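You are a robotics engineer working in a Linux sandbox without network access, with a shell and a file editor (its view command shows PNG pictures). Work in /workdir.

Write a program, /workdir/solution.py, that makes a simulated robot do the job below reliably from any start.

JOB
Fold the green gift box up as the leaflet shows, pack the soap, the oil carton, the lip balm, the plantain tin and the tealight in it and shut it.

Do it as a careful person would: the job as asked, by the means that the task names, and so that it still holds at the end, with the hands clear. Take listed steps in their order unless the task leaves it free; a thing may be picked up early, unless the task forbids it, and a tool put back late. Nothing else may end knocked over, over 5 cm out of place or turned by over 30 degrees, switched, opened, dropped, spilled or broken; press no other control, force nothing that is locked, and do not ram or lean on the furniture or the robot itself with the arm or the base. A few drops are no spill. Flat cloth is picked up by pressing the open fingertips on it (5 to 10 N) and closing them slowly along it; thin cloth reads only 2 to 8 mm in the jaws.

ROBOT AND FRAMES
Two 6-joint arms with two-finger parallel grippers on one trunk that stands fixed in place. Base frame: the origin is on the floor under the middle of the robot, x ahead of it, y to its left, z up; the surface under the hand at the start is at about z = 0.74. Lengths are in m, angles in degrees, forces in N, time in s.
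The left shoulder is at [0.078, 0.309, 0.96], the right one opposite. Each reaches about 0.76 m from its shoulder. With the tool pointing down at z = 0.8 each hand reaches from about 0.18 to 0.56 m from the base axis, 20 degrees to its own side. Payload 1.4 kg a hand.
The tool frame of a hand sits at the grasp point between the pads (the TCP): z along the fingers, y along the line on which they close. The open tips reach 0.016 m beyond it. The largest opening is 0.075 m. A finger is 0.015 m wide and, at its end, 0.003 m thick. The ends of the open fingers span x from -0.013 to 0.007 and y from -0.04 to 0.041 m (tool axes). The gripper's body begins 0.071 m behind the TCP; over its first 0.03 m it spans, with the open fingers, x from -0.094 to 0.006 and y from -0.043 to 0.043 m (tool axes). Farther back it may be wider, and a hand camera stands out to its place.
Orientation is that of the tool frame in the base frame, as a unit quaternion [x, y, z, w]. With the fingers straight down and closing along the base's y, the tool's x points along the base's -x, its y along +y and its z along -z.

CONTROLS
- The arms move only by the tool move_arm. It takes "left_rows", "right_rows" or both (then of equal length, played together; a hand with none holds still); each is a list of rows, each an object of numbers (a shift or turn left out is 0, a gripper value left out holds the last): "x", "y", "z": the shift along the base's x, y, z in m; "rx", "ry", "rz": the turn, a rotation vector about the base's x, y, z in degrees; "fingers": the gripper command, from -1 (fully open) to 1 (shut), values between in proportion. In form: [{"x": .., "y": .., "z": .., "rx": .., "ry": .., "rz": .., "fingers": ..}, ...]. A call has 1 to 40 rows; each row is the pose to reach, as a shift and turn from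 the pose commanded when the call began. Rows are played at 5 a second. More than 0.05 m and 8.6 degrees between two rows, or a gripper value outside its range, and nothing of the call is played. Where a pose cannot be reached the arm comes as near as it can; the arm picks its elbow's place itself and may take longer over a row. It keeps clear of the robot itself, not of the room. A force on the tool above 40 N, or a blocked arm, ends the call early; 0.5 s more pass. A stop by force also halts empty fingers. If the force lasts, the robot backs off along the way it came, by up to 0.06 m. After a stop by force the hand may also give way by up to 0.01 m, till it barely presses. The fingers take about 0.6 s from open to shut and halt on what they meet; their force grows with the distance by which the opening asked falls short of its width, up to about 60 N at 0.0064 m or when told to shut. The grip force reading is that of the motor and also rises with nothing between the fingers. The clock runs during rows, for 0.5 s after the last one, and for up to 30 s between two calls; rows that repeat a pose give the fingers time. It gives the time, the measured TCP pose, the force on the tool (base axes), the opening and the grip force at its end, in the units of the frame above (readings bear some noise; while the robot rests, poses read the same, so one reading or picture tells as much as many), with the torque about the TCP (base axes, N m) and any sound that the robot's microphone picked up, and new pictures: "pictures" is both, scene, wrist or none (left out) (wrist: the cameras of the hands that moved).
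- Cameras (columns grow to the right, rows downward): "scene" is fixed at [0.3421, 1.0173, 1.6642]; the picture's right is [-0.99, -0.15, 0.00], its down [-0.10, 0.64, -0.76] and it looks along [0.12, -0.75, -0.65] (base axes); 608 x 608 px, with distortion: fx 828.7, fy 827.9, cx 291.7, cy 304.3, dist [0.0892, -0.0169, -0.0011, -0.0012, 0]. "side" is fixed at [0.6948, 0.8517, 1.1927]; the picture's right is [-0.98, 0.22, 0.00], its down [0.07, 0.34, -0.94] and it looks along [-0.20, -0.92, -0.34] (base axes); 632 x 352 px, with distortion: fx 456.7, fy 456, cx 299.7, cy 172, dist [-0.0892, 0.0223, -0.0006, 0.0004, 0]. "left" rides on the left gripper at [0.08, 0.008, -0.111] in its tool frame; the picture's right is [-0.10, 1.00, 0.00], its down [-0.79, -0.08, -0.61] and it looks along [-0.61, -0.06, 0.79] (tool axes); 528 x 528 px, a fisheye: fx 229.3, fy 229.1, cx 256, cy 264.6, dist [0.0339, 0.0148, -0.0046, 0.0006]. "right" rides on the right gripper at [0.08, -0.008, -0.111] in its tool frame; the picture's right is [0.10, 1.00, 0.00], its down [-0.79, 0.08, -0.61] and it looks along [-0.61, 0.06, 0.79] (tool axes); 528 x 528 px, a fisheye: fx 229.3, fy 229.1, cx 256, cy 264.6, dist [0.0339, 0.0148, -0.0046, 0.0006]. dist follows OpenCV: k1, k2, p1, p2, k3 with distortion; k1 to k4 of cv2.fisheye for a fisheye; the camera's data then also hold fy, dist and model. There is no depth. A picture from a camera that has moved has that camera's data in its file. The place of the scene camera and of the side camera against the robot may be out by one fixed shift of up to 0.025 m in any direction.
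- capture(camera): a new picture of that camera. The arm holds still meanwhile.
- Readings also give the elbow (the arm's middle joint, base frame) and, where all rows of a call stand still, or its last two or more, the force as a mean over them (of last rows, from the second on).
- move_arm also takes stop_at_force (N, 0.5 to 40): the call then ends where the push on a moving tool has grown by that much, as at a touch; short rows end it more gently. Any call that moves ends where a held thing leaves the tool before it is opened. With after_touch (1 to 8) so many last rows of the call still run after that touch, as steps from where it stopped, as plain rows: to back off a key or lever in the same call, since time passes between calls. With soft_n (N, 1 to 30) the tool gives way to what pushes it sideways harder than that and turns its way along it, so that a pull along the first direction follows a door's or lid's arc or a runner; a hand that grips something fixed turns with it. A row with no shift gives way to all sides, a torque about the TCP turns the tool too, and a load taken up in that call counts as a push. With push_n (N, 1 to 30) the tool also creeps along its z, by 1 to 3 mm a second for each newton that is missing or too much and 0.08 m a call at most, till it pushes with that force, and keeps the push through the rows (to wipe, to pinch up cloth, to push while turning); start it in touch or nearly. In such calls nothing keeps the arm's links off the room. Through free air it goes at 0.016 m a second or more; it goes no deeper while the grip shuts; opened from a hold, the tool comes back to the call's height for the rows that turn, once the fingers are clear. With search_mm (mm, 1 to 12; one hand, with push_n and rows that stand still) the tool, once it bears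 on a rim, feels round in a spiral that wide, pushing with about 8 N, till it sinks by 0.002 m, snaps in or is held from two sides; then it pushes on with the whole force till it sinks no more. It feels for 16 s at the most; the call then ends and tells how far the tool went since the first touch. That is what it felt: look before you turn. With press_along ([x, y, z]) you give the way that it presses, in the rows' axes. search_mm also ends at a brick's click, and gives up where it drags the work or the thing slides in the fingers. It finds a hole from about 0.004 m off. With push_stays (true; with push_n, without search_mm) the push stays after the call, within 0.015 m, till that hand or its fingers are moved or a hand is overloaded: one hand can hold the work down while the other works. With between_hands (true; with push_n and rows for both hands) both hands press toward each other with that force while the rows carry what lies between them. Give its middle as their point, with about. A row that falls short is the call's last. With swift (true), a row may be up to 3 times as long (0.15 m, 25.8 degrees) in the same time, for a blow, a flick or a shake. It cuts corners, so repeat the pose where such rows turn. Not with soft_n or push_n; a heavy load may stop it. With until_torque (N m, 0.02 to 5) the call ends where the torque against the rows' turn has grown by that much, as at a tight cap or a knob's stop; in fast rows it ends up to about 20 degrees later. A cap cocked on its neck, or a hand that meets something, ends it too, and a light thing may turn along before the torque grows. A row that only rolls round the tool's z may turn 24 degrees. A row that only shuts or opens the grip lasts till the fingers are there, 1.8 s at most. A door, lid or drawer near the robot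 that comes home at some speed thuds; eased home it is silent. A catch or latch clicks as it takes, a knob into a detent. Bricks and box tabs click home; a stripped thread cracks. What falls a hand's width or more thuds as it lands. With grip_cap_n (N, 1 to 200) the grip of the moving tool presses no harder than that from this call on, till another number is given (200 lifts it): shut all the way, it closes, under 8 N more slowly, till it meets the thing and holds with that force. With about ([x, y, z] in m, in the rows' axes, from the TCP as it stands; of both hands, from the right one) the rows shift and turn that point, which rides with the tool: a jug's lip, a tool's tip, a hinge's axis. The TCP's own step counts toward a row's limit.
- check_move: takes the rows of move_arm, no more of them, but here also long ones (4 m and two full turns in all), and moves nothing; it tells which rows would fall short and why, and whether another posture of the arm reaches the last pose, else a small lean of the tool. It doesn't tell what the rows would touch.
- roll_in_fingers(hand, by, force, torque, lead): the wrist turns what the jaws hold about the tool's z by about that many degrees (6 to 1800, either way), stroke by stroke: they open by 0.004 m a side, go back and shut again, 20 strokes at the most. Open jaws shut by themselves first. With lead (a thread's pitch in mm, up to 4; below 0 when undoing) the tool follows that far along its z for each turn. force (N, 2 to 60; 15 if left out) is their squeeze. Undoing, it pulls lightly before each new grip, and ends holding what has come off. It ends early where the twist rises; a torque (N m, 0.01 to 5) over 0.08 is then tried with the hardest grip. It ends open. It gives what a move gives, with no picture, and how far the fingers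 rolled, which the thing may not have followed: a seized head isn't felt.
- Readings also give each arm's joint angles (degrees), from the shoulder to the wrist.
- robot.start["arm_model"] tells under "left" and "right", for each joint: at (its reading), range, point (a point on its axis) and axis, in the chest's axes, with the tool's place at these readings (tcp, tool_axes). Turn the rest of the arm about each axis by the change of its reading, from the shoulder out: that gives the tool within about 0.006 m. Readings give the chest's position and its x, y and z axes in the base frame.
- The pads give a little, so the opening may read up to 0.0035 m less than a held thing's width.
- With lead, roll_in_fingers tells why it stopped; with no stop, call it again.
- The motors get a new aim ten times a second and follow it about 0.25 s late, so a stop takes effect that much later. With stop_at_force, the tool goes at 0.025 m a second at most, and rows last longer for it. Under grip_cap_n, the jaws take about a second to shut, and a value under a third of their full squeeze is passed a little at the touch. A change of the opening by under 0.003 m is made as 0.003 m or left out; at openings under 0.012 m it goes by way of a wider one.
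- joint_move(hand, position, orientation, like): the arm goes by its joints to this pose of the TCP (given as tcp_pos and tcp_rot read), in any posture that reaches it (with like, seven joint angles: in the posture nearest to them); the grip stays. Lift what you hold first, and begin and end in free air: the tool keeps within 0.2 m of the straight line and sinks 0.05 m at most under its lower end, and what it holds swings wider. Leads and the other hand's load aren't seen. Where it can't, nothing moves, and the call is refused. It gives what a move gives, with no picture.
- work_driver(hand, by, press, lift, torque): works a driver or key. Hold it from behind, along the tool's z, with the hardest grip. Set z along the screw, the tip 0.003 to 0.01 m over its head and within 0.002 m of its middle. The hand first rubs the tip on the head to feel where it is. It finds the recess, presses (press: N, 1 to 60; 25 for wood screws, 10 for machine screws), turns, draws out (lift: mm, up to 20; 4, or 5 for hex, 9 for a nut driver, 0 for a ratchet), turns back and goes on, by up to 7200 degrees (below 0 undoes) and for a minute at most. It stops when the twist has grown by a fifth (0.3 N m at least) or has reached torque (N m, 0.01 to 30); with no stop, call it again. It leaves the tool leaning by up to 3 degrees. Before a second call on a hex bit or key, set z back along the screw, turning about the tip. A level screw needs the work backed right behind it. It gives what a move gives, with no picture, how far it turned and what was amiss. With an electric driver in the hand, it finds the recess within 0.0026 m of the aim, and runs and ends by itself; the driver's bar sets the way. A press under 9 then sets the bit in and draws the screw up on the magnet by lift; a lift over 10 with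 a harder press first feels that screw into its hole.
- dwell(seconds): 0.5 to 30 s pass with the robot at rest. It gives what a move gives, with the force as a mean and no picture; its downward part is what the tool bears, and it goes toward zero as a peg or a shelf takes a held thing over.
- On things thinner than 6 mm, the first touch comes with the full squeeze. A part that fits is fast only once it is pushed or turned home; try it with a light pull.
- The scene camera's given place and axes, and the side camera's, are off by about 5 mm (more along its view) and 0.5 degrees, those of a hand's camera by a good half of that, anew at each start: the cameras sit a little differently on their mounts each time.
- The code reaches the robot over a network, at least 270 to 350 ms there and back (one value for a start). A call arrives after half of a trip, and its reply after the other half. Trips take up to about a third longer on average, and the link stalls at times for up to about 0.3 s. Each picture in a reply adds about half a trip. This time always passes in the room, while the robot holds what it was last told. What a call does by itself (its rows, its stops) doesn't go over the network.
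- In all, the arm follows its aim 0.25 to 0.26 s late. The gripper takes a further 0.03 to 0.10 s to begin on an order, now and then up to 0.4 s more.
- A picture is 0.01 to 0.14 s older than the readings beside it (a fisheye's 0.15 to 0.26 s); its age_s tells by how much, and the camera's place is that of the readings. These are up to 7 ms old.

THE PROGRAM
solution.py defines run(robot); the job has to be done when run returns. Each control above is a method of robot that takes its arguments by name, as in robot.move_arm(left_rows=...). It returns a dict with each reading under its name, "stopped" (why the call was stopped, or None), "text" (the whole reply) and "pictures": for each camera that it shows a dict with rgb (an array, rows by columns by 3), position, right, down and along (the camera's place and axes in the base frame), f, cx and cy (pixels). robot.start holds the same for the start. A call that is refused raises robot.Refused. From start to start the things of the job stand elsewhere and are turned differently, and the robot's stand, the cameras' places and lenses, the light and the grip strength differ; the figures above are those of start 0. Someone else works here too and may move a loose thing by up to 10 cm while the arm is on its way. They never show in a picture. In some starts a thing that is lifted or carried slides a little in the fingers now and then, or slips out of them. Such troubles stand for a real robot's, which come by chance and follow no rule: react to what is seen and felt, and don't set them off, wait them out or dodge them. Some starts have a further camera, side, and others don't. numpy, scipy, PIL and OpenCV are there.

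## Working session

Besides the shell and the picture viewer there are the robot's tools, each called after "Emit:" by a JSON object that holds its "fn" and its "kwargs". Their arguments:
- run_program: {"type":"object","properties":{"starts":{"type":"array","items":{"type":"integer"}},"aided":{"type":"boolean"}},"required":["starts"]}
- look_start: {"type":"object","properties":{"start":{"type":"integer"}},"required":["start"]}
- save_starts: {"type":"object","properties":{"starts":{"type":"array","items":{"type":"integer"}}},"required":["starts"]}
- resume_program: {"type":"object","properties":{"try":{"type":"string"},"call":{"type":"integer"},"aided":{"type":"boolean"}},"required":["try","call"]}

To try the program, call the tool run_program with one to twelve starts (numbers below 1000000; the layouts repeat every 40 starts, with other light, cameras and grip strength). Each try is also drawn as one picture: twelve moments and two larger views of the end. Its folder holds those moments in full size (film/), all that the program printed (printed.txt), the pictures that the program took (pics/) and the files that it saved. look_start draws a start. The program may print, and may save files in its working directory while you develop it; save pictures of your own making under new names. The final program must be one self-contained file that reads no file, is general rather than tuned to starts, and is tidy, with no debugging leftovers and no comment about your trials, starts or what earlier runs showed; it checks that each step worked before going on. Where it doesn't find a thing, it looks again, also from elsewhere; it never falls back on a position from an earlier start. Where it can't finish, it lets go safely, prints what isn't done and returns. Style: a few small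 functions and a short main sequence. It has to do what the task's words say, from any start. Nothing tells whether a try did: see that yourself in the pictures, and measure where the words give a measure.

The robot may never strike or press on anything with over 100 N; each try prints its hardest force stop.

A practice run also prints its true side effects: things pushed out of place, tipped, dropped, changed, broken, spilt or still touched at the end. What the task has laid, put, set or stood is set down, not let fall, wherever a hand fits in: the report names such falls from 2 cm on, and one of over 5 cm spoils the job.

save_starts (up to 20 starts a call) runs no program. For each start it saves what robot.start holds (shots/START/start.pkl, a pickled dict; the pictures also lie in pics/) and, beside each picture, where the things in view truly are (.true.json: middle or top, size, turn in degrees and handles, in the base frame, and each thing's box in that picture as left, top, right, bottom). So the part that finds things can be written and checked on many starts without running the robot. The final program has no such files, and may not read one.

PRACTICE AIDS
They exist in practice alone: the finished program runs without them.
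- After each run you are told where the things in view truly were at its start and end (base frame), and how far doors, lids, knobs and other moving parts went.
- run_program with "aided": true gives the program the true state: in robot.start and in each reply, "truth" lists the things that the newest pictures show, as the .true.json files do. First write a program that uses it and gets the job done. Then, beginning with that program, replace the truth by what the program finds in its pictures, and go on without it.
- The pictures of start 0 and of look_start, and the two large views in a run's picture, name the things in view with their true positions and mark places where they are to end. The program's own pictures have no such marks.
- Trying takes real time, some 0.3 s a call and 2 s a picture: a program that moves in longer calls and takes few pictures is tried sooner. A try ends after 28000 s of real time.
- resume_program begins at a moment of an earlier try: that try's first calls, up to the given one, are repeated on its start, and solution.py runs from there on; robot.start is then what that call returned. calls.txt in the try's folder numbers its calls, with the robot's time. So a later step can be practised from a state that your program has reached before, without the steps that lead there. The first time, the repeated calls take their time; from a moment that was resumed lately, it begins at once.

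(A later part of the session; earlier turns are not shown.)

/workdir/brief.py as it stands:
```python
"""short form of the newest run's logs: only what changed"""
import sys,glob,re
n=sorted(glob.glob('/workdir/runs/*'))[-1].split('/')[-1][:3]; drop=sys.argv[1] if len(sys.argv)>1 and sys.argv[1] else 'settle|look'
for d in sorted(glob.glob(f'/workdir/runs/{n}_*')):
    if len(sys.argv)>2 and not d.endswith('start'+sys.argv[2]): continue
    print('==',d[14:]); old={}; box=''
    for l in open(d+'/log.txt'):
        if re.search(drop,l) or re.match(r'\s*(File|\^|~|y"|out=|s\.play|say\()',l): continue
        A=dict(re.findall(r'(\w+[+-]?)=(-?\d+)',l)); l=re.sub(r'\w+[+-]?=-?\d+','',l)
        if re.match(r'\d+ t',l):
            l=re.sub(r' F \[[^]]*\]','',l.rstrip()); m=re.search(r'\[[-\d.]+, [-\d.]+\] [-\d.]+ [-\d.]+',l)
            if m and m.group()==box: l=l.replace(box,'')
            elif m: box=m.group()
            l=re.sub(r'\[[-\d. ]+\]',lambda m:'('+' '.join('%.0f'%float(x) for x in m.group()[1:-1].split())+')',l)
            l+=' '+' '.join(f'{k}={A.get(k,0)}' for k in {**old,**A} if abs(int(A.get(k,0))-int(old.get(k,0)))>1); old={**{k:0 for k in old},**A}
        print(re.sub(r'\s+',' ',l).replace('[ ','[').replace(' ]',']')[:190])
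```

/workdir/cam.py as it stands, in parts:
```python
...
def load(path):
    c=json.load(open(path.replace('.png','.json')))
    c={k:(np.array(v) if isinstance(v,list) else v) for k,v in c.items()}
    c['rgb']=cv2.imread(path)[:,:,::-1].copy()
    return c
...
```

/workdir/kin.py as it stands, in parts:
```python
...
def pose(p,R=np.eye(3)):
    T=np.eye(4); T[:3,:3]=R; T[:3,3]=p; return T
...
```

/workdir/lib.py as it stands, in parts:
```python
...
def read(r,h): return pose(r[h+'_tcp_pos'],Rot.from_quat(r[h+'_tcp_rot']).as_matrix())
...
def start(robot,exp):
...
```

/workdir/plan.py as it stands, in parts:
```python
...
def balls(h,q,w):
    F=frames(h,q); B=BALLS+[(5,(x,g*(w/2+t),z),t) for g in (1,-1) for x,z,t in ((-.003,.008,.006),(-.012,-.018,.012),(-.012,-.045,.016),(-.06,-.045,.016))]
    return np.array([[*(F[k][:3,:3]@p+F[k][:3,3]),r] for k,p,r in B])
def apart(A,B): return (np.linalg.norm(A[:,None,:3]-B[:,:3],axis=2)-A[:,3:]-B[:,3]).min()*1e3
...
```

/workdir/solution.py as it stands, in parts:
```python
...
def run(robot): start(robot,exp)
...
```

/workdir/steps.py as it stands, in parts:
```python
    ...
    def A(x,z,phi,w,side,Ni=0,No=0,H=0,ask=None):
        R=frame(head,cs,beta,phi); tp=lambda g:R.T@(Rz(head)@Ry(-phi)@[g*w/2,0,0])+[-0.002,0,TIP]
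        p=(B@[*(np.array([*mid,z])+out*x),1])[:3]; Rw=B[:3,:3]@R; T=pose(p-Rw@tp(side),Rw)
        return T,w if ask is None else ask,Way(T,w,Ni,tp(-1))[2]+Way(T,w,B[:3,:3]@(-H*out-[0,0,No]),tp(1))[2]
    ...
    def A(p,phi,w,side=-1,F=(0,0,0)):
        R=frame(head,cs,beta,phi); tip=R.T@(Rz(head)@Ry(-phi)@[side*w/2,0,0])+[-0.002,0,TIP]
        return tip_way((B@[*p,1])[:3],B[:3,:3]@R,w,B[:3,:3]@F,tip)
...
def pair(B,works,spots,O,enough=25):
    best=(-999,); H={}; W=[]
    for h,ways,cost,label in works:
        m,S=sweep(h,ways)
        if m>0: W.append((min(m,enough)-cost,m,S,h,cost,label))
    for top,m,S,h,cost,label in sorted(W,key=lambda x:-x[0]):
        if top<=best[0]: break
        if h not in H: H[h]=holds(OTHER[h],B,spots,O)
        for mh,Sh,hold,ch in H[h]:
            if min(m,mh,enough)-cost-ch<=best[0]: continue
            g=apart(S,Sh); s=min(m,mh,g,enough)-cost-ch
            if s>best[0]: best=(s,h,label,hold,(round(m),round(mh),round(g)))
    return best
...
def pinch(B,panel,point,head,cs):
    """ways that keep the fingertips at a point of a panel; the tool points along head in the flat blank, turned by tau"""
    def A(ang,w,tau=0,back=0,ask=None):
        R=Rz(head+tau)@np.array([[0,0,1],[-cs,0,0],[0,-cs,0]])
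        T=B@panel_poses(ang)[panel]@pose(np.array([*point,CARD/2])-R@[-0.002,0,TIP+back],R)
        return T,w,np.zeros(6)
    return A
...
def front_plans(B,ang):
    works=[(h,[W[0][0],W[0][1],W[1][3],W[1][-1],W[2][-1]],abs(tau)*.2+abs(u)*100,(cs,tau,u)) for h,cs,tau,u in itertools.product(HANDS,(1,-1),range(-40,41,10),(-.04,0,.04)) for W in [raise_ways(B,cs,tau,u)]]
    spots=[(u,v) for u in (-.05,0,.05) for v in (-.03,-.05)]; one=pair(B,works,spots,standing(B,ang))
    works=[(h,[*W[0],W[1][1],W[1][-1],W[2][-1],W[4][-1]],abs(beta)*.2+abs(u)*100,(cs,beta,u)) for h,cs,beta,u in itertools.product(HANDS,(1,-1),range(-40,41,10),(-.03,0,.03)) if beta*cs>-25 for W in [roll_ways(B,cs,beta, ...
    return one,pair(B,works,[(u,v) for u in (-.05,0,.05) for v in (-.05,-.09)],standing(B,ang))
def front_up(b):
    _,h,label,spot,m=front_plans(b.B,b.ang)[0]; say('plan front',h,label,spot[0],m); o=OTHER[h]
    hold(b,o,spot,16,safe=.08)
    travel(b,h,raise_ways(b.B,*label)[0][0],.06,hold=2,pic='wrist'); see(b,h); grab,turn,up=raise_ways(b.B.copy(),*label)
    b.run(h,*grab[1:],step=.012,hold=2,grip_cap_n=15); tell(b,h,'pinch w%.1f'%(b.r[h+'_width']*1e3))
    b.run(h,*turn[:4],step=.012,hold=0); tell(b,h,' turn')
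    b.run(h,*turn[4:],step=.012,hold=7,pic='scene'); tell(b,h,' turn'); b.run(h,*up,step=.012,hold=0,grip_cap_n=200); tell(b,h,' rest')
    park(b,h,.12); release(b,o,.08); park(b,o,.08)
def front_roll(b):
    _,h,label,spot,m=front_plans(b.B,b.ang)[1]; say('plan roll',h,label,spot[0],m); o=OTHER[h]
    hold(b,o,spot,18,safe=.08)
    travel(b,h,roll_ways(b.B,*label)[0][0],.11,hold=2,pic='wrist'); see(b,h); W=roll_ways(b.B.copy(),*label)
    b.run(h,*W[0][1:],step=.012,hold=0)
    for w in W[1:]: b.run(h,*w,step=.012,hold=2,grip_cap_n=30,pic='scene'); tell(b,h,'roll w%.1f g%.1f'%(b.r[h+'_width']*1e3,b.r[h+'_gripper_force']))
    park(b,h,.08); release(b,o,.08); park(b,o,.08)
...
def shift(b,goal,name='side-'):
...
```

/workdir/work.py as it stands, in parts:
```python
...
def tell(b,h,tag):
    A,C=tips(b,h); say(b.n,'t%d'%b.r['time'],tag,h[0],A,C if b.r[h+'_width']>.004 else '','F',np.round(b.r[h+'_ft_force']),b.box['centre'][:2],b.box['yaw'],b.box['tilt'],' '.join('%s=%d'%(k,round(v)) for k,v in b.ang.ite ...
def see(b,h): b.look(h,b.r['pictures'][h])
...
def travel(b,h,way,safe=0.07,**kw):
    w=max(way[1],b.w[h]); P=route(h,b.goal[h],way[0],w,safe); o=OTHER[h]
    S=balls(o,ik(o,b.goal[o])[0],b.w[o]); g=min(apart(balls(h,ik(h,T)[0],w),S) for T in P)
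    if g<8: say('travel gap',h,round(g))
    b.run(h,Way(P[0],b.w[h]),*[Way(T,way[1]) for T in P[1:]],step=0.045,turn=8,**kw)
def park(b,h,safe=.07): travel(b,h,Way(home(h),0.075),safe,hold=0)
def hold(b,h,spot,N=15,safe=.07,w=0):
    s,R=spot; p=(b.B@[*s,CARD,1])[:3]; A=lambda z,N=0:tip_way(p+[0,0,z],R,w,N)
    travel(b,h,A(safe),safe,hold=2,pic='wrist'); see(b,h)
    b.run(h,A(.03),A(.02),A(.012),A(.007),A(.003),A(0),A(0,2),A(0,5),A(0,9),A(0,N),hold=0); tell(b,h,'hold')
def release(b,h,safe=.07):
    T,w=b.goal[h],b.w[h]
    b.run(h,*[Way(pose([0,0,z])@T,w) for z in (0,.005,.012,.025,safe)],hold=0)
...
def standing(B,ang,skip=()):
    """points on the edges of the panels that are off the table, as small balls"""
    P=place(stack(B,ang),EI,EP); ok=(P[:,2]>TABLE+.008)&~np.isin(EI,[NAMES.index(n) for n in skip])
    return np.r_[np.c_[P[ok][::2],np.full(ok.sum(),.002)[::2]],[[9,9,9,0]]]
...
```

Emit:
{"fn": "resume_program", "kwargs": {"try": "036_start34", "call": 152, "aided": true}}

```text
start 34: the program ran to its end; ended at 750 s after 63 calls; force stops 0; side effects: none; picture: runs/039_start34/film.png
truly, at the start (base frame, m): green gift box middle [0.405, 0.019, 0.741], turned 167.0 degrees; soap middle [0.338, 0.381, 0.75], turned -9.0 degrees; green gift box inside top [0.405, 0.017, 0.743], turned 167.0 degrees; oil carton middle [0.383, -0.374, 0.751], turned -83.0 degrees; lip balm middle [0.336, -0.292, 0.751], turned 177.0 degrees; plantain tin middle [0.372, 0.285, 0.749], turned -25.0 degrees; tealight middle [0.435, 0.294, 0.748], turned -90.0 degrees; green gift box right back ear middle [0.262, -0.04, 0.741], turned to 0.0 degrees (shut 90.0, open 0.0); green gift box right lid wing middle [0.251, -0.13, 0.741], turned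 to 0.0 degrees (shut 90.0, open 0.0); green gift box right front ear middle [0.304, 0.138, 0.741], turned to -0.0 degrees (shut 90.0, open 0.0); green gift box back wall middle [0.384, -0.07, 0.741], turned to -0.0 degrees (shut 90.0, open 0.0); green gift box right side middle [0.282, 0.048, 0.741], turned to 0.0 degrees (shut 90.0, open 0.0); green gift box lid middle [0.364, -0.154, 0.741], turned to 0.0 degrees (shut 90.0, open 0.0); green gift box wall top middle [0.433, 0.134, 0.741], turned to -0.0 degrees (shut 90.0, open 0.0); green gift box front wall middle [0.426, 0.107, 0.741], turned to -0.0 degrees (shut 90.0, open 0.0); green gift box inner wall middle [0.439, 0.161, 0.741], turned to 0.0 degrees (shut 90.0, open 0.0)
truly, at the end (base frame, m): green gift box middle [0.423, 0.027, 0.742], turned -177.0 degrees; soap middle [0.338, 0.381, 0.75], turned -9.0 degrees; green gift box inside top [0.423, 0.025, 0.743], turned -177.0 degrees; oil carton middle [0.383, -0.374, 0.751], turned -83.0 degrees; lip balm middle [0.337, -0.3, 0.751], turned 176.0 degrees; plantain tin middle [0.372, 0.285, 0.749], turned -25.0 degrees; tealight middle [0.435, 0.294, 0.748], turned -90.0 degrees; green gift box lid flap middle [0.434, -0.213, 0.762], turned to 85.7 degrees (shut 90.0, open 0.0); lid middle [0.13, 0.76, 0.974], turned -140.0 degrees; lavender oil bottle middle [0.13, 0.76, 0.94], turned -140.0 degrees; green gift box right lid wing middle [0.334, -0.158, 0.76], turned to 87.0 degrees (shut 90.0, open 0.0); green gift box inner wall middle [0.416, 0.173, 0.747], turned to 13.7 degrees (shut 90.0, open 0.0); green gift box lid middle [0.431, -0.15, 0.741], turned to 0.1 degrees (shut 90.0, open 0.0); desk fan middle [0.391, 0.825, 1.099], turned -176.0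 degrees; green gift box right front ear middle [0.332, 0.103, 0.772], turned to 55.4 degrees (shut 90.0, open 0.0); green gift box wall top middle [0.417, 0.146, 0.742], turned to 0.4 degrees (shut 90.0, open 0.0)
truly, parts that move: green gift box right back ear turns from 90 (shut) to 0 (open) degrees: 0 at the start, -0.7 to 101.4 on the way, 56.1 at the end; green gift box right lid wing turns from 90 (shut) to 0 (open) degrees: 0 at the start, 0 to 87.2 on the way, 87 at the end; green gift box right front ear turns from 90 (shut) to 0 (open) degrees: -0 at the start, -0.3 to 103 on the way, 55.4 at the end; green gift box back wall turns from 90 (shut) to 0 (open) degrees: -0 at the start, -0.9 to 2.5 on the way, -0.2 at the end; green gift box right side turns from 90 (shut) to 0 (open) degrees: 0 at the start, 0 to 92.1 on the way, 71.2 at the end; green gift box lid turns from 90 (shut) to 0 (open) degrees: 0 at the start, 0 to 0.1 on the way, 0.1 at the end; green gift box wall top turns from 90 (shut) to 0 (open) degrees: -0 at the start, -1.1 to 0.4 on the way, 0.4 at the end; green gift box front wall turns from 90 (shut) to 0 (open) degrees: -0 at the start, -0.3 to 0.9 on the way, 0 at the end
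```

```bash
cd /workdir; python3 brief.py 'settle'
```

```text
== 039_start34
resumed /workdir/runs/036_start34/snaps.pkl 152 
shift right -1 0 25 
look right [0.6 0.6 -1. 1.6 2.3 0.8] 131 256 
154 t505 pinch w2.5 r (-106 -4 23) [0.439, 0.06] 169.0 0 wing-=87 side-=90 inner=14 flap=86 wing+=90 bear+=-9 side+=84 fear+=-10
look right [0.1 0.7 -1. 1.5 2.3 1.3] 149 247 
157 t512 moved r (-127 -3 73) (-86 -3 72) [0.419, 0.018] 179.0 0 side-=82
plan fear- left (1, -30, 0) (1, 0, 0) (0.05, -0.09) (28, 32, 29) 
look right [0.8 0.3 -1.1 1.8 2.5 1.5] 194 308 
160 t528 hold r (42 -85 4) 
look left [-0.2 -1.8 2.2 -1.7 0.4 -0.2] 137 263 
162 t539 fear- w2.2 l (-109 96 30) side-=88
163 t541 turn l (-91 90 39) [0.419, 0.018] 179.0 3 side-=84 fear-=34 back=2
164 t545 turn l (-85 58 43) [0.419, 0.018] 179.0 0 side-=61 fear-=103 back=0
165 t548 rest l (-70 74 76) (-69 59 76) side-=73 fear-=53
look left [-0.2 -1.3 1.9 -1.7 0.1 0.1] 130 375 
167 t557 push l (-57 78 39) (-108 79 38) [0.418, 0.017] 180.0 0 side-=84 fear-=88
168 t560 nip l (-84 74 41) (-98 75 41) [0.415, 0.013] -178.0 0 side-=92
169 t562 rest l (-57 46 79) (-106 48 78) side-=82 fear-=56
plan fear+ left (1, 15, 15) (-1, -10, 0) (-0.05, -0.09) (37, 45, 36) 
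look right [0.7 -0.1 -0.8 2.1 2.3 1.] 171 433 
174 t584 hold r (-58 -89 5) 
look left [-0.4 -1.8 1.7 -1.3 0.4 -0.2] 162 394 
176 t596 fear+ w2.5 l (113 92 35) 
177 t598 turn l (95 90 36) fear+=26
178 t602 turn l (82 60 39) side+=81 fear+=105
179 t604 rest l (65 75 74) (64 59 74) fear+=53
look left [0. -1.5 1.9 -1.5 0.2 -0.2] 139 399 
181 t614 push l (117 61 36) (68 61 36) side+=83 fear+=113
182 t617 nip l (104 42 36) (90 42 36) side+=89 fear+=160
183 t619 rest l (119 39 74) (70 39 74) side+=78 fear+=90
plan bear- right (-1, 30, 0) (-1, 0, 0) (0.05, 0.09) (17, 21, 33) 
look left [0.1 -0.9 1.7 -1.5 0.2 -0.2] 130 367 
188 t643 hold l (43 89 3) fear+=94
look right [0.5 -1. -0.1 1.6 2.3 1.] 183 420 
190 t655 bear- w2.5 r (-103 -97 28) [0.414, 0.013] -178.0 0 wing-=77 side-=87
191 t658 turn r (-87 -90 33) [0.414, 0.013] -178.0 1 wing-=87 side-=84 bear-=33
192 t662 turn r (-84 -53 44) (-83 -57 44) [0.414, 0.013] -178.0 0 side-=61 bear-=101
193 t664 rest r (-70 -58 71) (-71 -74 71) [0.414, 0.013] -178.0 1 side-=72 bear-=54
look right [0.2 -0.2 -0.3 1.5 1.9 1.5] 146 323 
195 t674 push r (-107 -83 34) (-56 -81 35) [0.411, 0.017] 180.0 0 side-=86 bear-=85
196 t677 nip r (-81 -81 36) (-68 -79 37) [0.406, 0.022] 176.0 0 side-=92 bear-=92
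197 t680 rest r (-99 -61 74) (-49 -56 74) side-=71 bear-=56
plan bear+ right (-1, -15, -15) (1, 10, 0) (0, 0.09) (26, 36, 33) 
look left [-0.1 -0.7 1.7 -1.9 0.1 -0.6] 191 353 
202 t701 hold l (-6 92 4) fear+=88
look right [-0.4 -0.1 -0.7 0.9 1.7 1.9] 139 327 
204 t713 bear+ w2.5 r (109 -95 31) [0.407, 0.022] 176.0 0 side+=86
205 t715 turn r (93 -89 33) bear+=25 side+=88
206 t718 turn r (82 -57 35) bear+=104 side+=81
207 t721 rest r (63 -59 69) (64 -75 69) bear+=52 side+=76
look right [0.7 -0.3 -1.2 1.3 2.9 0.9] 144 332 
209 t730 push r (53 -79 36) (103 -80 32) bear+=75 side+=78
210 t733 nip r (51 -83 35) (82 -88 34) [0.423, 0.027] -177.0 0 bear+=70 side+=81
211 t735 rest r (51 -55 74) (99 -62 75) [0.423, 0.028] -177.0 0 bear+=61 side+=73
```

View /workdir/runs/039_start34/film.png

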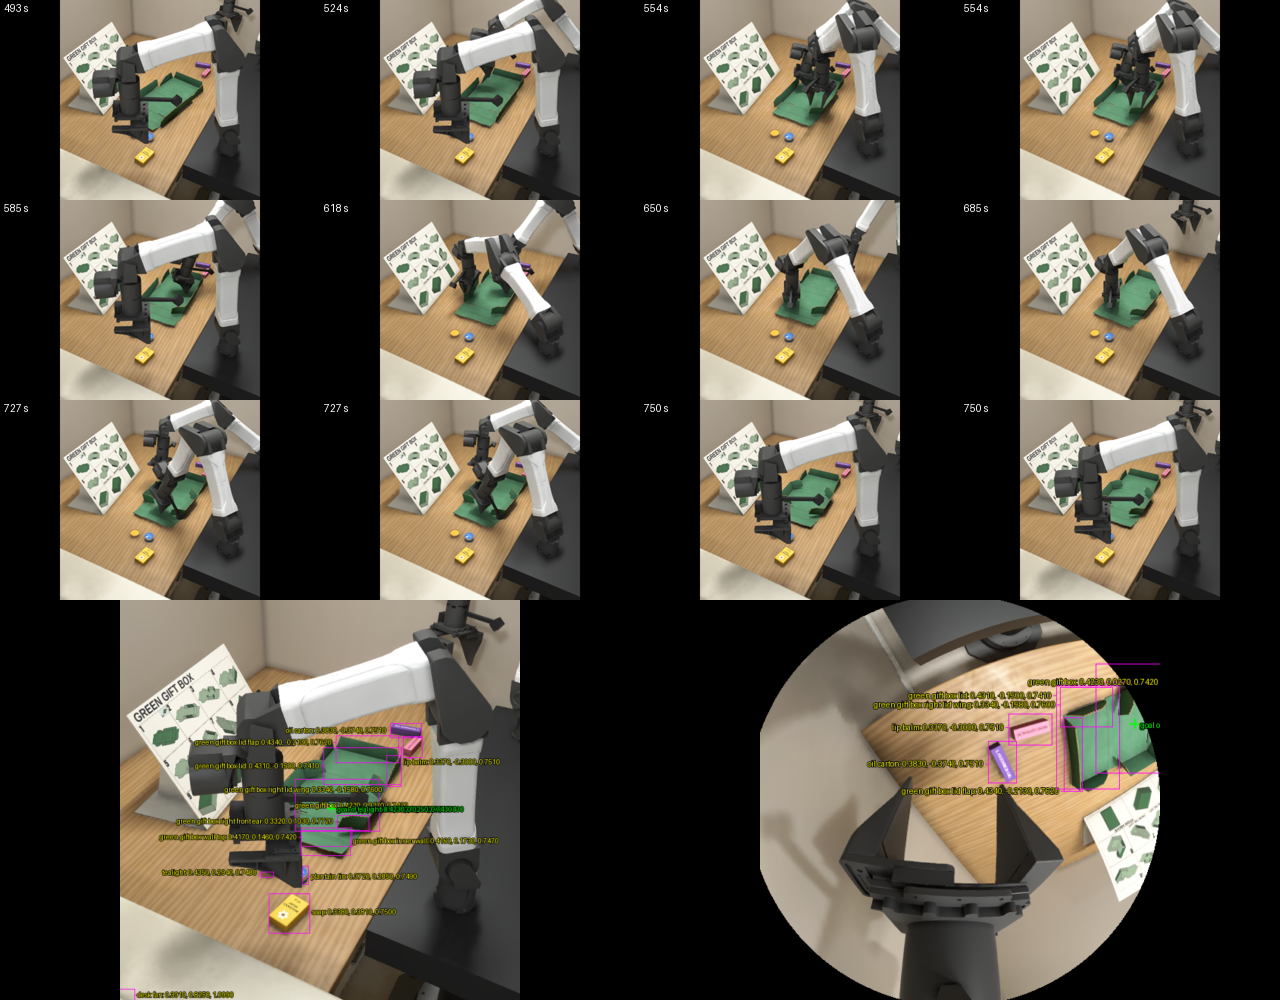

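```bash
cd /workdir; cat >> steps.py <<'E'
def ear_ways(B,name,cs,tau,e0,top=150,r=.036,z=.028):
    g,s=(1 if name[-1]=='+' else -1),(1 if name[0]=='f' else -1); A=pinch(B,name,(g*(.1015+z),s*(.0632+r)),90+90*g,cs)
    at=lambda e,w=0,back=0,th=84:A({name:e,'side'+name[-1]:th},w,tau,back)
    return [at(e0,.05,.045,80),at(e0,.05,0,80),at(e0,.02,0,80),at(e0,0,0,80)],[at(e) for e in np.linspace(e0,top,12)[1:]],[at(120),at(100,.004),at(90,.02),at(90,.02,.04)]
def ear_plan(B,ang,name):
    s=1 if name[0]=='f' else -1; works=[]
    for h,cs,tau,e0 in itertools.product(HANDS,(1,-1),range(-20,21,10),(0,10,20,30)):
        W=ear_ways(B,name,cs,tau,e0); works.append((h,[W[0][0],W[0][1],*W[1][1::3],W[2][-1]],abs(tau)*.2+e0*.3,(cs,tau,e0)))
    return pair(B,works,[(u,-s*v) for u in (-.05,0,.05) for v in (.045,.09)],standing(B,ang))
def ear(b,name):
    _,h,label,spot,m=ear_plan(b.B,b.ang,name); say('plan',name,h,label,spot[0],m); o=OTHER[h]
    hold(b,o,spot,14,safe=.08)
    travel(b,h,ear_ways(b.B,name,*label)[0][0],.075,hold=2,pic='wrist'); see(b,h); grab,turn,up=ear_ways(b.B.copy(),name,*label)
    b.run(h,*grab[1:],step=.012,hold=2,grip_cap_n=15); tell(b,h,name+' w%.1f'%(b.r[h+'_width']*1e3))
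    b.run(h,*turn[:6],turn=8,hold=0); tell(b,h,' turn')
    b.run(h,*turn[6:],turn=8,hold=8); tell(b,h,' turn'); b.run(h,*up,step=.012,turn=8,hold=0,grip_cap_n=200); tell(b,h,' rest')
    park(b,h,.08); release(b,o,.08); park(b,o,.08)
E
cat > /tmp/fe2.py <<'E'
import sys; sys.path.insert(0,'/workdir')
import os; os.chdir('/tmp')
from steps import *
ang={'side+':80,'side-':80,'wing+':87,'wing-':87,'flap':87,'inner':14}
for x,y in ((.39,0),(.41,0),(.43,0),(.45,0),(.42,.04),(.42,-.04)):
    B=pose([x,y,TABLE]); o=[]
    for n in ('fear-','fear+','bear-','bear+'):
        r=ear_plan(B,ang,n); o.append('%4d'%r[0]+(' %s %s %s'%(r[1][0],r[2],r[4]) if len(r)>1 else ''))
    print(x,y,*[s.replace(', ',',') for s in o])
E
python3 /tmp/fe2.py
```

```text
0.39 0   15 l (1,0,30) (42,38,27)   12 l (1,20,0) (18,31,17)   15 r (-1,0,30) (42,38,27)   12 r (-1,-20,0) (18,31,17)
0.41 0   18 l (1,0,20) (26,37,26) -999   18 r (-1,0,20) (26,37,26) -999
0.43 0   18 l (1,0,20) (31,37,26) -999   18 r (-1,0,20) (31,37,26) -999
0.45 0   18 l (1,0,20) (34,37,26) -999   18 r (-1,0,20) (34,37,26) -999
0.42 0.04   18 l (1,0,20) (42,39,28)    7 l (1,20,10) (15,31,17)   14 r (-1,0,30) (38,36,24) -999
0.42 -0.04   14 l (1,0,30) (38,36,24) -999   18 r (-1,0,20) (42,39,28)    7 r (-1,-20,10) (15,31,17)
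```

```bash
cd /workdir; cat > /tmp/fe3.py <<'E'
import sys; sys.path.insert(0,'/workdir')
import os; os.chdir('/tmp')
from steps import *
for x,y,psi in ((.41,0,0),(.43,0,0),(.43,.03,15)):
  B=pose([x,y,TABLE],Rz(psi))
  for cs in (1,-1):
    for tau in (0,15,30):
        W=ear_ways(B,'fear+',cs,tau,0); P=[W[0][0],W[0][1],*W[1][::2],W[2][-1]]
        if cs==1: print(x,cs,tau,[int(ik('left',T)[1]) for T,_,_ in P],[int(ik('left',T)[0][5]) for T,_,_ in P])
E
python3 /tmp/fe3.py
```

```text
0.41 1 0 [-37, -23, -7, -9, -9, -9, -7, -4, -19] [-64, -63, -49, -22, 4, 31, 58, 85, 25]
0.41 1 15 [-9, 1, 27, 37, 39, 34, 22, -4, 30] [-69, -67, -52, -23, 5, 34, 62, 91, 28]
0.41 1 30 [13, 22, 46, 64, 68, 58, 36, -10, 57] [-73, -70, -53, -22, 6, 35, 66, 96, 30]
0.43 1 0 [-55, -41, -25, -27, -27, -26, -25, -22, -37] [-65, -64, -50, -23, 3, 30, 57, 84, 25]
0.43 1 15 [-28, -17, 13, 32, 35, 28, 6, -21, 26] [-69, -68, -53, -24, 4, 33, 61, 89, 27]
0.43 1 30 [-4, 4, 41, 60, 65, 56, 32, -25, 54] [-74, -71, -54, -23, 5, 34, 64, 95, 29]
0.43 1 0 [-11, 1, 14, 13, 13, 14, 15, 16, 4] [-55, -55, -40, -13, 13, 40, 67, 94, 34]
0.43 1 15 [16, 24, 38, 44, 44, 38, 25, 8, 34] [-60, -58, -42, -13, 15, 43, 72, 100, 38]
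0.43 1 30 [32, 40, 58, 71, 71, 57, 32, -7, 55] [-63, -60, -43, -12, 16, 46, 77, 106, 41]
```

```bash
cd /workdir; cat > solution.py <<'E'
import sys; sys.path.insert(0,'/workdir')
from steps import *
def run(robot): start(robot,exp)
def exp(b):
    shift(b,pose([.381,.012,TABLE]))
    for n in ('fear-','fear+','bear-','bear+'): ear(b,n)
    shift(b,pose([.42,.0,TABLE]))
    front_up(b); front_roll(b)
    b.cap('scene')
E
```

```text
(no output)
```

Emit:
{"fn": "resume_program", "kwargs": {"try": "036_start34", "call": 152, "aided": true}}

```text
start 34: the program ran to its end; ended at 547 s after 12 calls; force stops 0; side effects: gift box back is still touched; gift box right front ear is still touched; picture: runs/040_start34/film.png
truly, at the start (base frame, m): green gift box middle [0.405, 0.019, 0.741], turned 167.0 degrees; soap middle [0.338, 0.381, 0.75], turned -9.0 degrees; green gift box inside top [0.405, 0.017, 0.743], turned 167.0 degrees; oil carton middle [0.383, -0.374, 0.751], turned -83.0 degrees; lip balm middle [0.336, -0.292, 0.751], turned 177.0 degrees; plantain tin middle [0.372, 0.285, 0.749], turned -25.0 degrees; tealight middle [0.435, 0.294, 0.748], turned -90.0 degrees; green gift box right back ear middle [0.262, -0.04, 0.741], turned to 0.0 degrees (shut 90.0, open 0.0); green gift box right lid wing middle [0.251, -0.13, 0.741], turned to 0.0 degrees (shut 90.0, open 0.0); green gift box right front ear middle [0.304, 0.138, 0.741], turned to -0.0 degrees (shut 90.0, open 0.0); green gift box back wall middle [0.384, -0.07, 0.741], turned to -0.0 degrees (shut 90.0, open 0.0); green gift box right side middle [0.282, 0.048, 0.741], turned to 0.0 degrees (shut 90.0, open 0.0); green gift box lid middle [0.364,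 -0.154, 0.741], turned to 0.0 degrees (shut 90.0, open 0.0); green gift box wall top middle [0.433, 0.134, 0.741], turned to -0.0 degrees (shut 90.0, open 0.0); green gift box front wall middle [0.426, 0.107, 0.741], turned to -0.0 degrees (shut 90.0, open 0.0); green gift box inner wall middle [0.439, 0.161, 0.741], turned to 0.0 degrees (shut 90.0, open 0.0)
truly, at the end (base frame, m): green gift box middle [0.384, 0.009, 0.743], turned 179.0 degrees; soap middle [0.338, 0.381, 0.75], turned -9.0 degrees; green gift box inside top [0.384, 0.007, 0.744], turned 179.0 degrees; oil carton middle [0.383, -0.374, 0.751], turned -83.0 degrees; lip balm middle [0.337, -0.3, 0.751], turned 176.0 degrees; plantain tin middle [0.372, 0.285, 0.749], turned -25.0 degrees; tealight middle [0.435, 0.294, 0.748], turned -90.0 degrees; green gift box right front ear middle [0.305, 0.056, 0.77], turned to 124.3 degrees (shut 90.0, open 0.0); green gift box back wall middle [0.383, -0.083, 0.741], turned to 0.9 degrees (shut 90.0, open 0.0); green gift box right side middle [0.281, 0.009, 0.767], turned to 85.1 degrees (shut 90.0, open 0.0); green gift box left back ear middle [0.492, -0.083, 0.765], turned to -9.5 degrees (shut 90.0, open 0.0); green gift box lid middle [0.383, -0.169, 0.741], turned to 0.1 degrees (shut 90.0, open 0.0); green gift box front wall middle [0.385, 0.1, 0.744], turned to 0.2 degrees (shut 90.0, open 0.0); green gift box left lid wing middle [0.479, -0.173, 0.76], turned to 90.4 degrees (shut 90.0, open 0.0); green gift box left side middle [0.489, 0.007, 0.767], turned to 83.5 degrees (shut 90.0, open 0.0); green gift box wall top middle [0.386, 0.128, 0.745], turned to -1.1 degrees (shut 90.0, open 0.0)
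truly, parts that move: green gift box right back ear turns from 90 (shut) to 0 (open) degrees: 0 at the start, -0.4 to 0 on the way, -0.4 at the end; green gift box right lid wing turns from 90 (shut) to 0 (open) degrees: 0 at the start, 0 to 86.7 on the way, 86.7 at the end; green gift box right front ear turns from 90 (shut) to 0 (open) degrees: -0 at the start, -0.2 to 124.3 on the way, 124.3 at the end; green gift box back wall turns from 90 (shut) to 0 (open) degrees: -0 at the start, -0.1 to 0.9 on the way, 0.9 at the end; green gift box right side turns from 90 (shut) to 0 (open) degrees: 0 at the start, 0 to 89.8 on the way, 85.1 at the end; green gift box lid turns from 90 (shut) to 0 (open) degrees: 0 at the start, 0 to 0.1 on the way, 0.1 at the end; green gift box wall top turns from 90 (shut) to 0 (open) degrees: -0 at the start, -1.1 to -0 on the way, -1.1 at the end; green gift box front wall turns from 90 (shut) to 0 (open) degrees: -0 at the start, -0.3 to 0.2 on the way, 0.2 at the end
```

```bash
cd /workdir; python3 brief.py 'settle|look'
```

```text
== 040_start34
resumed /workdir/runs/036_start34/snaps.pkl 152 
shift right -1 0 25 
154 t505 pinch w2.5 r (-107 -4 21) [0.439, 0.06] 169.0 0 wing-=87 side-=90 inner=14 flap=86 wing+=90 bear+=-9 side+=84 fear+=-10
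157 t513 moved r (-127 -1 75) (-86 -1 75) [0.384, 0.009] 179.0 0 side-=82
plan fear- left (1, 0, 20) (0.05, -0.09) (26, 36, 28) 
160 t528 hold r (42 -87 4) 
162 t541 fear- w2.5 l (-97 101 32) fear-=20
163 t544 turn l (-68 65 36) [0.384, 0.009] 179.0 1 side-=85 fear-=89
NOTE 164 ['left hand out of reach, approached as far as the arm can: row 7 (row 7: the arm would meet the other arm; short by 0.004 m and 7.0 degrees)'] 
STOP 164 None 
Exception: stop 
 
```

```bash
cd /workdir; cat > /tmp/g.py <<'E'
import sys; sys.path.insert(0,'/workdir')
import os; os.chdir('/tmp')
from steps import *
L=pickle.load(open('/workdir/runs/040_start34/log.pkl','rb')); r=L[-1]
S={h:balls(h,q6(r[h+'_joint angles']),0) for h in HANDS}
Dm=np.linalg.norm(S['left'][:,None,:3]-S['right'][:,:3],axis=2)-S['left'][:,3:]-S['right'][:,3]
for k in np.argsort(Dm.ravel())[:4]: print(divmod(k,len(Dm)),Dm.ravel()[k])
print(r['left_joint angles'],r['right_joint angles'])
E
python3 /tmp/g.py; grep -h -o "would meet[^;)]*" runs/*/log.txt | sort | uniq -c
```

```text
(np.int64(6), np.int64(5)) 0.017958455579598798
(np.int64(5), np.int64(4)) 0.019229290648583253
(np.int64(6), np.int64(6)) 0.022179249858283012
(np.int64(6), np.int64(4)) 0.02284922331359912
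[46.0, 35.2, 0.0, 103.0, 38.3, 94.4, 10.3] [30.0, 43.8, 0.0, 96.2, 27.5, 78.8, -36.3]
      9 would meet the other arm
      9 would meet the robot's body
```

```bash
cd /workdir; python3 -c "
import cv2
im=cv2.imread('runs/040_start34/film.png'); cv2.imwrite('v/a.png',im[600:,100:540])"
```

```text
(no output)
```

View /workdir/v/a.png

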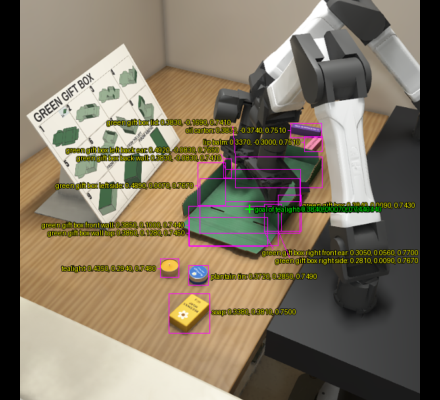

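```bash
cd /workdir; python3 - <<'E'
s=open('steps.py').read()
s=s.replace("g=apart(S,Sh); s=min(m,mh,g,enough)-cost-ch","g=apart(S,Sh)-22; s=min(m,mh,g,enough)-cost-ch")
s=s.replace("""    return pair(B,works,[(u,-s*v) for u in (-.05,0,.05) for v in (.045,.09)],standing(B,ang))
def ear(b,name):
    _,h,label,spot,m=ear_plan(b.B,b.ang,name); say('plan',name,h,label,spot[0],m); o=OTHER[h]
    hold(b,o,spot,14,safe=.08)
    travel(b,h,ear_ways(b.B,name,*label)[0][0],.075,hold=2,pic='wrist'); see(b,h); grab,turn,up=ear_ways(b.B.copy(),name,*label)
""","""    return pair(B,works,[(u,v) for u in (-.05,0,.05) for v in ((-.14,-.18) if s>0 else (.105,.14))],standing(B,ang))
def ear(b,name):
    _,h,label,spot,m=ear_plan(b.B,b.ang,name); say('plan',name,h,label,spot[0],m); o=OTHER[h]
    hold(b,o,spot,14,safe=.08)
    travel(b,h,ear_ways(b.B,name,*label)[0][0],.075,hold=2,pic='wrist'); see(b,h); grab,turn,up=ear_ways(b.B.copy(),name,*label)
""")
s=s.replace("spots=[(u,v) for u in (-.05,0,.05) for v in (-.03,-.05)]; one","spots=[(u,v) for u in (-.05,0,.05) for v in (-.03,-.05,-.1,-.14)]; one")
s=s.replace("return one,pair(B,works,[(u,v) for u in (-.05,0,.05) for v in (-.05,-.09)],standing(B,ang))","return one,pair(B,works,[(u,v) for u in (-.05,0,.05) for v in (-.05,-.1,-.14)],standing(B,ang))")
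open('steps.py','w').write(s)
E
cat > /tmp/fe2.py <<'E'
import sys; sys.path.insert(0,'/workdir')
import os; os.chdir('/tmp')
from steps import *
ang={'side+':80,'side-':80,'wing+':87,'wing-':87,'flap':87,'inner':14}
for x,y in ((.384,0.009),(.42,0)):
    B=pose([x,y,TABLE]); o=[]
    for r in [ear_plan(B,ang,n) for n in ('fear-','fear+','bear-','bear+')]+list(front_plans(B,{**ang,'fear-':85,'fear+':85,'bear-':85,'bear+':85})):
        print('%4d'%r[0],(r[1][0],r[2],r[3][0],r[4]) if len(r)>1 else '')
E
python3 /tmp/fe2.py
```

```text
  16 ('l', (1, 0, 20), (-0.05, -0.18), (23, 42, 30))
  20 ('l', (1, 20, 0), (-0.05, -0.18), (28, 45, 29))
  16 ('r', (-1, 0, 30), (0.05, 0.14), (38, 33, 33))
  13 ('r', (-1, -10, 20), (-0.05, 0.14), (22, 33, 22))
  22 ('l', (1, 10, 0), (-0.05, -0.14), (30, 35, 49))
  25 ('l', (-1, 0, 0), (-0.05, -0.14), (70, 48, 56))
  19 ('l', (1, 0, 20), (-0.05, -0.18), (28, 43, 30))
-999 
  19 ('r', (-1, 0, 20), (0.05, 0.14), (28, 33, 33))
-999 
  20 ('l', (1, 20, 0), (-0.05, -0.14), (27, 35, 31))
  25 ('l', (-1, 0, 0), (-0.05, -0.14), (57, 49, 57))
```

Emit:
{"fn": "resume_program", "kwargs": {"try": "040_start34", "call": 0, "aided": true}}

```text
refused: call: 1 to 164 in that try
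```

```bash
cd /workdir; python3 brief.py 'settle|look'; head -3 runs/040_start34/calls.txt; tail -3 runs/040_start34/calls.txt
```

```text
== 040_start34
resumed /workdir/runs/036_start34/snaps.pkl 152 
shift right -1 0 25 
154 t505 pinch w2.5 r (-107 -4 21) [0.439, 0.06] 169.0 0 wing-=87 side-=90 inner=14 flap=86 wing+=90 bear+=-9 side+=84 fear+=-10
157 t513 moved r (-127 -1 75) (-86 -1 75) [0.384, 0.009] 179.0 0 side-=82
plan fear- left (1, 0, 20) (0.05, -0.09) (26, 36, 28) 
160 t528 hold r (42 -87 4) 
162 t541 fear- w2.5 l (-97 101 32) fear-=20
163 t544 turn l (-68 65 36) [0.384, 0.009] 179.0 1 side-=85 fear-=89
NOTE 164 ['left hand out of reach, approached as far as the arm can: row 7 (row 7: the arm would meet the other arm; short by 0.004 m and 7.0 degrees)'] 
STOP 164 None 
Exception: stop 
 
1 3.9 s move_arm
2 8.3 s move_arm
3 12.2 s move_arm
162 541.0 s move_arm
163 544.2 s move_arm
164 546.5 s move_arm
```

Emit:
{"fn": "resume_program", "kwargs": {"try": "036_start34", "call": 152, "aided": true}}

```text
start 34: the program ran to its end; ended at 802 s after 75 calls; force stops 0; side effects: none; picture: runs/041_start34/film.png
truly, at the start (base frame, m): green gift box middle [0.405, 0.019, 0.741], turned 167.0 degrees; soap middle [0.338, 0.381, 0.75], turned -9.0 degrees; green gift box inside top [0.405, 0.017, 0.743], turned 167.0 degrees; oil carton middle [0.383, -0.374, 0.751], turned -83.0 degrees; lip balm middle [0.336, -0.292, 0.751], turned 177.0 degrees; plantain tin middle [0.372, 0.285, 0.749], turned -25.0 degrees; tealight middle [0.435, 0.294, 0.748], turned -90.0 degrees; green gift box right back ear middle [0.262, -0.04, 0.741], turned to 0.0 degrees (shut 90.0, open 0.0); green gift box right lid wing middle [0.251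, -0.13, 0.741], turned to 0.0 degrees (shut 90.0, open 0.0); green gift box right front ear middle [0.304, 0.138, 0.741], turned to -0.0 degrees (shut 90.0, open 0.0); green gift box back wall middle [0.384, -0.07, 0.741], turned to -0.0 degrees (shut 90.0, open 0.0); green gift box right side middle [0.282, 0.048, 0.741], turned to 0.0 degrees (shut 90.0, open 0.0); green gift box lid middle [0.364, -0.154, 0.741], turned to 0.0 degrees (shut 90.0, open 0.0); green gift box wall top middle [0.433, 0.134, 0.741], turned to -0.0 degrees (shut 90.0, open 0.0); green gift box front wall middle [0.426, 0.107, 0.741], turned to -0.0 degrees (shut 90.0, open 0.0); green gift box inner wall middle [0.439, 0.161, 0.741], turned to 0.0 degrees (shut 90.0, open 0.0)
truly, at the end (base frame, m): green gift box middle [0.427, 0.007, 0.742], turned -180.0 degrees; soap middle [0.338, 0.381, 0.75], turned -9.0 degrees; green gift box inside top [0.427, 0.005, 0.743], turned -180.0 degrees; oil carton middle [0.383, -0.374, 0.751], turned -83.0 degrees; lip balm middle [0.337, -0.3, 0.751], turned 176.0 degrees; plantain tin middle [0.372, 0.285, 0.749], turned -25.0 degrees; tealight middle [0.435, 0.294, 0.748], turned -90.0 degrees; green gift box lid flap middle [0.427, -0.233, 0.762], turned to 85.7 degrees (shut 90.0, open 0.0); green gift box right lid wing middle [0.329, -0.173, 0.76], turned to 86.5 degrees (shut 90.0, open 0.0); lid middle [0.13, 0.76, 0.974], turned -140.0 degrees; lavender oil bottle middle [0.13, 0.76, 0.94], turned -140.0 degrees; green gift box lid middle [0.427, -0.171, 0.741], turned to 0.2 degrees (shut 90.0, open 0.0); desk fan middle [0.391, 0.825, 1.099], turned -176.0 degrees; green gift box inner wall middle [0.426, 0.153, 0.745], turned to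 11.4 degrees (shut 90.0, open 0.0); green gift box left lid wing middle [0.524, -0.173, 0.76], turned to 90.2 degrees (shut 90.0, open 0.0); green gift box wall top middle [0.426, 0.126, 0.742], turned to -1.4 degrees (shut 90.0, open 0.0)
truly, parts that move: green gift box right back ear turns from 90 (shut) to 0 (open) degrees: 0 at the start, -0.5 to 148.4 on the way, 81.5 at the end; green gift box right lid wing turns from 90 (shut) to 0 (open) degrees: 0 at the start, 0 to 86.7 on the way, 86.5 at the end; green gift box right front ear turns from 90 (shut) to 0 (open) degrees: -0 at the start, -0.2 to 149.3 on the way, 82 at the end; green gift box back wall turns from 90 (shut) to 0 (open) degrees: -0 at the start, -0.7 to 0.6 on the way, 0 at the end; green gift box right side turns from 90 (shut) to 0 (open) degrees: 0 at the start, 0 to 91.9 on the way, 82.3 at the end; green gift box lid turns from 90 (shut) to 0 (open) degrees: 0 at the start, -0.2 to 0.8 on the way, 0.2 at the end; green gift box wall top turns from 90 (shut) to 0 (open) degrees: -0 at the start, -4.4 to 1.1 on the way, -1.4 at the end; green gift box front wall turns from 90 (shut) to 0 (open) degrees: -0 at the start, -2.3 to 0.4 on the way, -0.6 at the end
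```

```bash
cd /workdir; python3 brief.py 'settle|look'
```

```text
== 041_start34
resumed /workdir/runs/036_start34/snaps.pkl 152 
shift right -1 0 25 
154 t505 pinch w2.5 r (-106 -4 23) [0.439, 0.06] 169.0 0 wing-=87 side-=90 inner=14 flap=86 wing+=90 bear+=-9 side+=84 fear+=-10
157 t513 moved r (-127 -4 74) (-86 -4 74) [0.385, 0.011] 179.0 0 side-=82
plan fear- left (1, 0, 20) (-0.05, -0.18) (27, 42, 31) 
160 t528 hold r (-59 -180 6) 
162 t540 fear- w2.5 l (-97 101 31) fear-=20
163 t544 turn l (-69 66 36) [0.385, 0.011] 179.0 1 side-=86 fear-=89
164 t548 turn l (-84 32 36) fear-=149
165 t552 rest l (-72 71 77) (-71 51 77) [0.385, 0.011] 179.0 0 side-=81 fear-=82
plan fear+ left (1, 20, 0) (-0.05, -0.18) (26, 46, 28) 
170 t573 hold r (-58 -181 5) 
172 t586 fear+ w2.5 l (107 99 29) side+=79 fear+=0
173 t589 turn l (69 72 37) [0.385, 0.011] 179.0 1 side+=83 fear+=79
174 t594 turn l (86 34 34) [0.385, 0.011] 179.0 0 fear+=150
175 t597 rest l (59 74 72) (60 54 72) fear+=82
plan bear- right (-1, 10, 20) (0.05, 0.14) (28, 34, 25) 
180 t617 hold l (45 134 6) top=-4 inner=6 front=-2
182 t629 bear- w2.5 r (-99 -100 25) bear-=19
183 t632 turn r (-73 -62 32) side-=86 bear-=89
184 t637 turn r (-93 -28 33) bear-=148
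185 t640 rest r (-66 -52 72) (-65 -73 72) side-=81 bear-=82
plan bear+ right (-1, -10, 20) (-0.05, 0.105) (23, 32, 28) 
190 t661 hold l (-59 106 6) top=1 inner=11
192 t673 bear+ w2.5 r (88 -94 29) [0.386, 0.011] 179.0 0 bear+=21 side+=77
193 t677 turn r (65 -60 31) bear+=89 side+=81
194 t682 turn r (78 -34 32) (74 -38 33) [0.383, 0.006] 177.0 0 bear+=134 side+=77
195 t685 rest r (69 -44 68) (70 -64 68) [0.383, 0.006] 177.0 1 bear+=88 side+=75
shift right -1 0 25 
200 t708 pinch w2.5 r (-105 -4 21) [0.378, 0.007] 177.0 0 side-=92 bear+=76
203 t714 moved r (-120 -2 77) (-82 -2 78) [0.423, 0.005] 180.0 0 side-=82
plan front left (1, 10, 0) (-0.05, -0.14) (24, 36, 47) 
206 t730 hold r (-62 -145 4) [0.425, 0.006] -180.0 0 
208 t740 pinch w0.0 l (5 144 24) top=-2
209 t742 turn l (4 108 75) 
210 t746 turn l (-1 52 90) [0.425, 0.006] 180.0 0 
211 t749 rest l (-5 111 127) (-4 61 126) 
plan roll left (-1, 0, 0) (-0.05, -0.14) (56, 49, 57) 
216 t771 hold r (-58 -143 4) [0.426, 0.007] -180.0 0 
219 t780 roll w19.5 g0.1 l (-2 79 81) (-2 60 83) 
220 t783 roll w45.5 g0.0 l (-2 79 57) (-2 34 56) 
221 t785 roll w26.5 g0.1 l (-1 71 32) (-1 45 32) 
222 t787 roll w0.0 g0.1 l (-0 59 24) 
223 t790 roll w30.2 g0.1 l (-0 81 77) (-0 51 77) 
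```

```bash
cd /workdir; for s in 34 28; do grep -A30 'plan inner' runs/036_start$s/log.txt | cut -c1-150 | head -14; done; cat runs/036_start34/solution.py
```

```text
plan inner left [0.     0.1224] -1 -10 28
look left [ 0.1 -1.8  2.6 -1.5  0.   0. ] 127 243
144 t469  rest l [ -7.5 167.2  55.6] [-7.6 92.2 55. ] F [ 1. -0.  3.] [0.44, 0.06] 168.0 0 wing-=87 side-=81 flap=86 wing+=90 bear+=-9 side+=84 fear+=
 settle left [-4.6  2.   2.1]
149 t485  lift w30.7 g0.0 l [ -5.  142.1  27.7] [ -5.1 120.5   5.9] F [-1.  4. 15.] [0.44, 0.06] 168.0 0 wing-=87 side-=81 top=-1 inner=14 flap=86 win
look left [-0.1 -1.7  2.7 -1.7  0.3  0.7] 136 239
150 t489  rest l [  4.4 168.9  67.9] [ 4.7 93.9 66.9] F [-1. -1. -3.] [0.439, 0.06] 169.0 0 wing-=87 side-=81 top=-1 inner=14 flap=86 wing+=90 bear+=-
plan inner left [-0.02    0.1224] -1 -20 25
look left [-0.1 -2.2  3.1  0.4 -0.6  3.7] 114 301
152 t501  rest l [-41.2 172.6  45.3] [-36.7  97.8  46.2] F [1. 0. 3.] [0.441, 0.01] 178.0 0 wing-=85 flap=92 wing+=88 side-=81 bear+=-10 side+=82 fear
 settle left [-2.5  4.9 -1.8]
157 t518  lift w0.0 g45.6 l [-20.  122.6  11.7]  F [-1.  1. 14.] [0.44, 0.013] 178.0 0 wing-=85 flap=92 wing+=88 side-=81 bear+=-10 side+=82 fear+=-10
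look left [-0.9 -0.6  2.  -0.8 -1.1  3.1] 153 305
158 t522  rest l [ -9.7 168.2  55.7] [-9.4 93.3 55.5] F [ 5. -3. -2.] [0.44, 0.013] 178.0 0 wing-=85 flap=92 wing+=88 side-=81 bear+=-10 side+=82 fear
 settle left [-5.5  6.2 -5.1]
163 t539  lift w15.5 g0.6 l [  1.  115.2  19.7] [  0.3 102.6  10.8] F [-6.  8.  2.] [0.441, 0.014] 178.0 0 wing-=85 inner=1 flap=92 wing+=88 side-=81 
look left [-0.9 -0.6  2.  -0.7 -1.2  3.1] 147 184
164 t542  rest l [ 30.4 157.4 101.7] [ 30.1  82.6 105.1] F [-2.  0. -4.] [0.442, 0.012] 178.0 0 wing-=85 inner=1 flap=92 wing+=88 side-=81 bear+=-10 s
 settle left [ 53.3 -13.9  49.5]
169 t557  lift w0.0 g35.1 l [ -1.  108.   14.1]  F [-6.  8.  2.] [0.442, 0.012] 178.0 0 wing-=85 inner=1 flap=92 wing+=88 side-=81 bear+=-10 side+=82 
look left [-0.8 -0.7  2.  -0.6 -1.3  2.4] 135 182
import sys; sys.path.insert(0,'/workdir')
from steps import *
def run(robot): start(robot,exp)
def exp(b):
    park(b,'left'); park(b,'right')
    crease(b,'flap',90,175); crease(b,'wing-',85,170); crease(b,'wing+',85,170)
    crease(b,'side-',80); crease(b,'side+',80); crease(b,'inner',12)
    park(b,'left'); park(b,'right')
```

```bash
cd /workdir; cat >> steps.py <<'E'
def raise_ways(B,cs,tau,u):
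    A=pinch(B,'inner',(u,.152),-90,cs); at=lambda f,i,w=0,back=0:A({'front':f,'inner':i},w,tau,back); W=.03
    T=at(0,45,W)[0]; low=min((T@[-.002,g*W/2,TIP,1] for g in (1,-1)),key=lambda p:p[2]); off=T[:3,3]-low[:3]
    scoop=lambda v,z,N=0:Way(pose((B@[u,v,z,1])[:3]+off,T[:3,:3]),W,N)
    return [scoop(.188,.05),scoop(.188,.008),scoop(.188,.002),scoop(.186,.001,3),scoop(.16,.001,3),at(0,45,W),at(0,45,.012),at(0,45)],[at(f,i,0,.002) for f,i in ((0,45),(15,38),(30,32),(45,28),(60,25),(75,23),(92,20))],[at(80,20),at(70,20,.01),at(65,20,.04),at(65,20,.04,.04)]
def front_up(b):
    _,h,label,spot,m=front_plans(b.B,b.ang)[0]; say('plan front',h,label,spot[0],m); o=OTHER[h]
    hold(b,o,spot,16,safe=.08)
    travel(b,h,raise_ways(b.B,*label)[0][0],.06,hold=2,pic='wrist'); see(b,h); grab,turn,up=raise_ways(b.B.copy(),*label)
    b.run(h,*grab[1:5],step=.01,hold=0); tell(b,h,'scoop')
    b.run(h,*grab[5:],step=.012,hold=2,grip_cap_n=15); tell(b,h,'pinch w%.1f'%(b.r[h+'_width']*1e3))
    b.run(h,*turn[:4],step=.012,hold=0); tell(b,h,' turn')
    b.run(h,*turn[4:],step=.012,hold=7,pic='scene'); tell(b,h,' turn'); b.run(h,*up,step=.012,hold=0,grip_cap_n=200); tell(b,h,' rest')
    park(b,h,.12); release(b,o,.08); park(b,o,.08)
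E
cat > solution.py <<'E'
import sys; sys.path.insert(0,'/workdir')
from steps import *
def run(robot): start(robot,exp)
def exp(b):
    front_up(b); front_roll(b)
    b.cap('scene')
E
sed -n 203,206p runs/041_start34/calls.txt
```

```text
203 714.5 s move_arm
204 720.0 s move_arm
205 726.4 s move_arm
206 730.2 s move_arm
```

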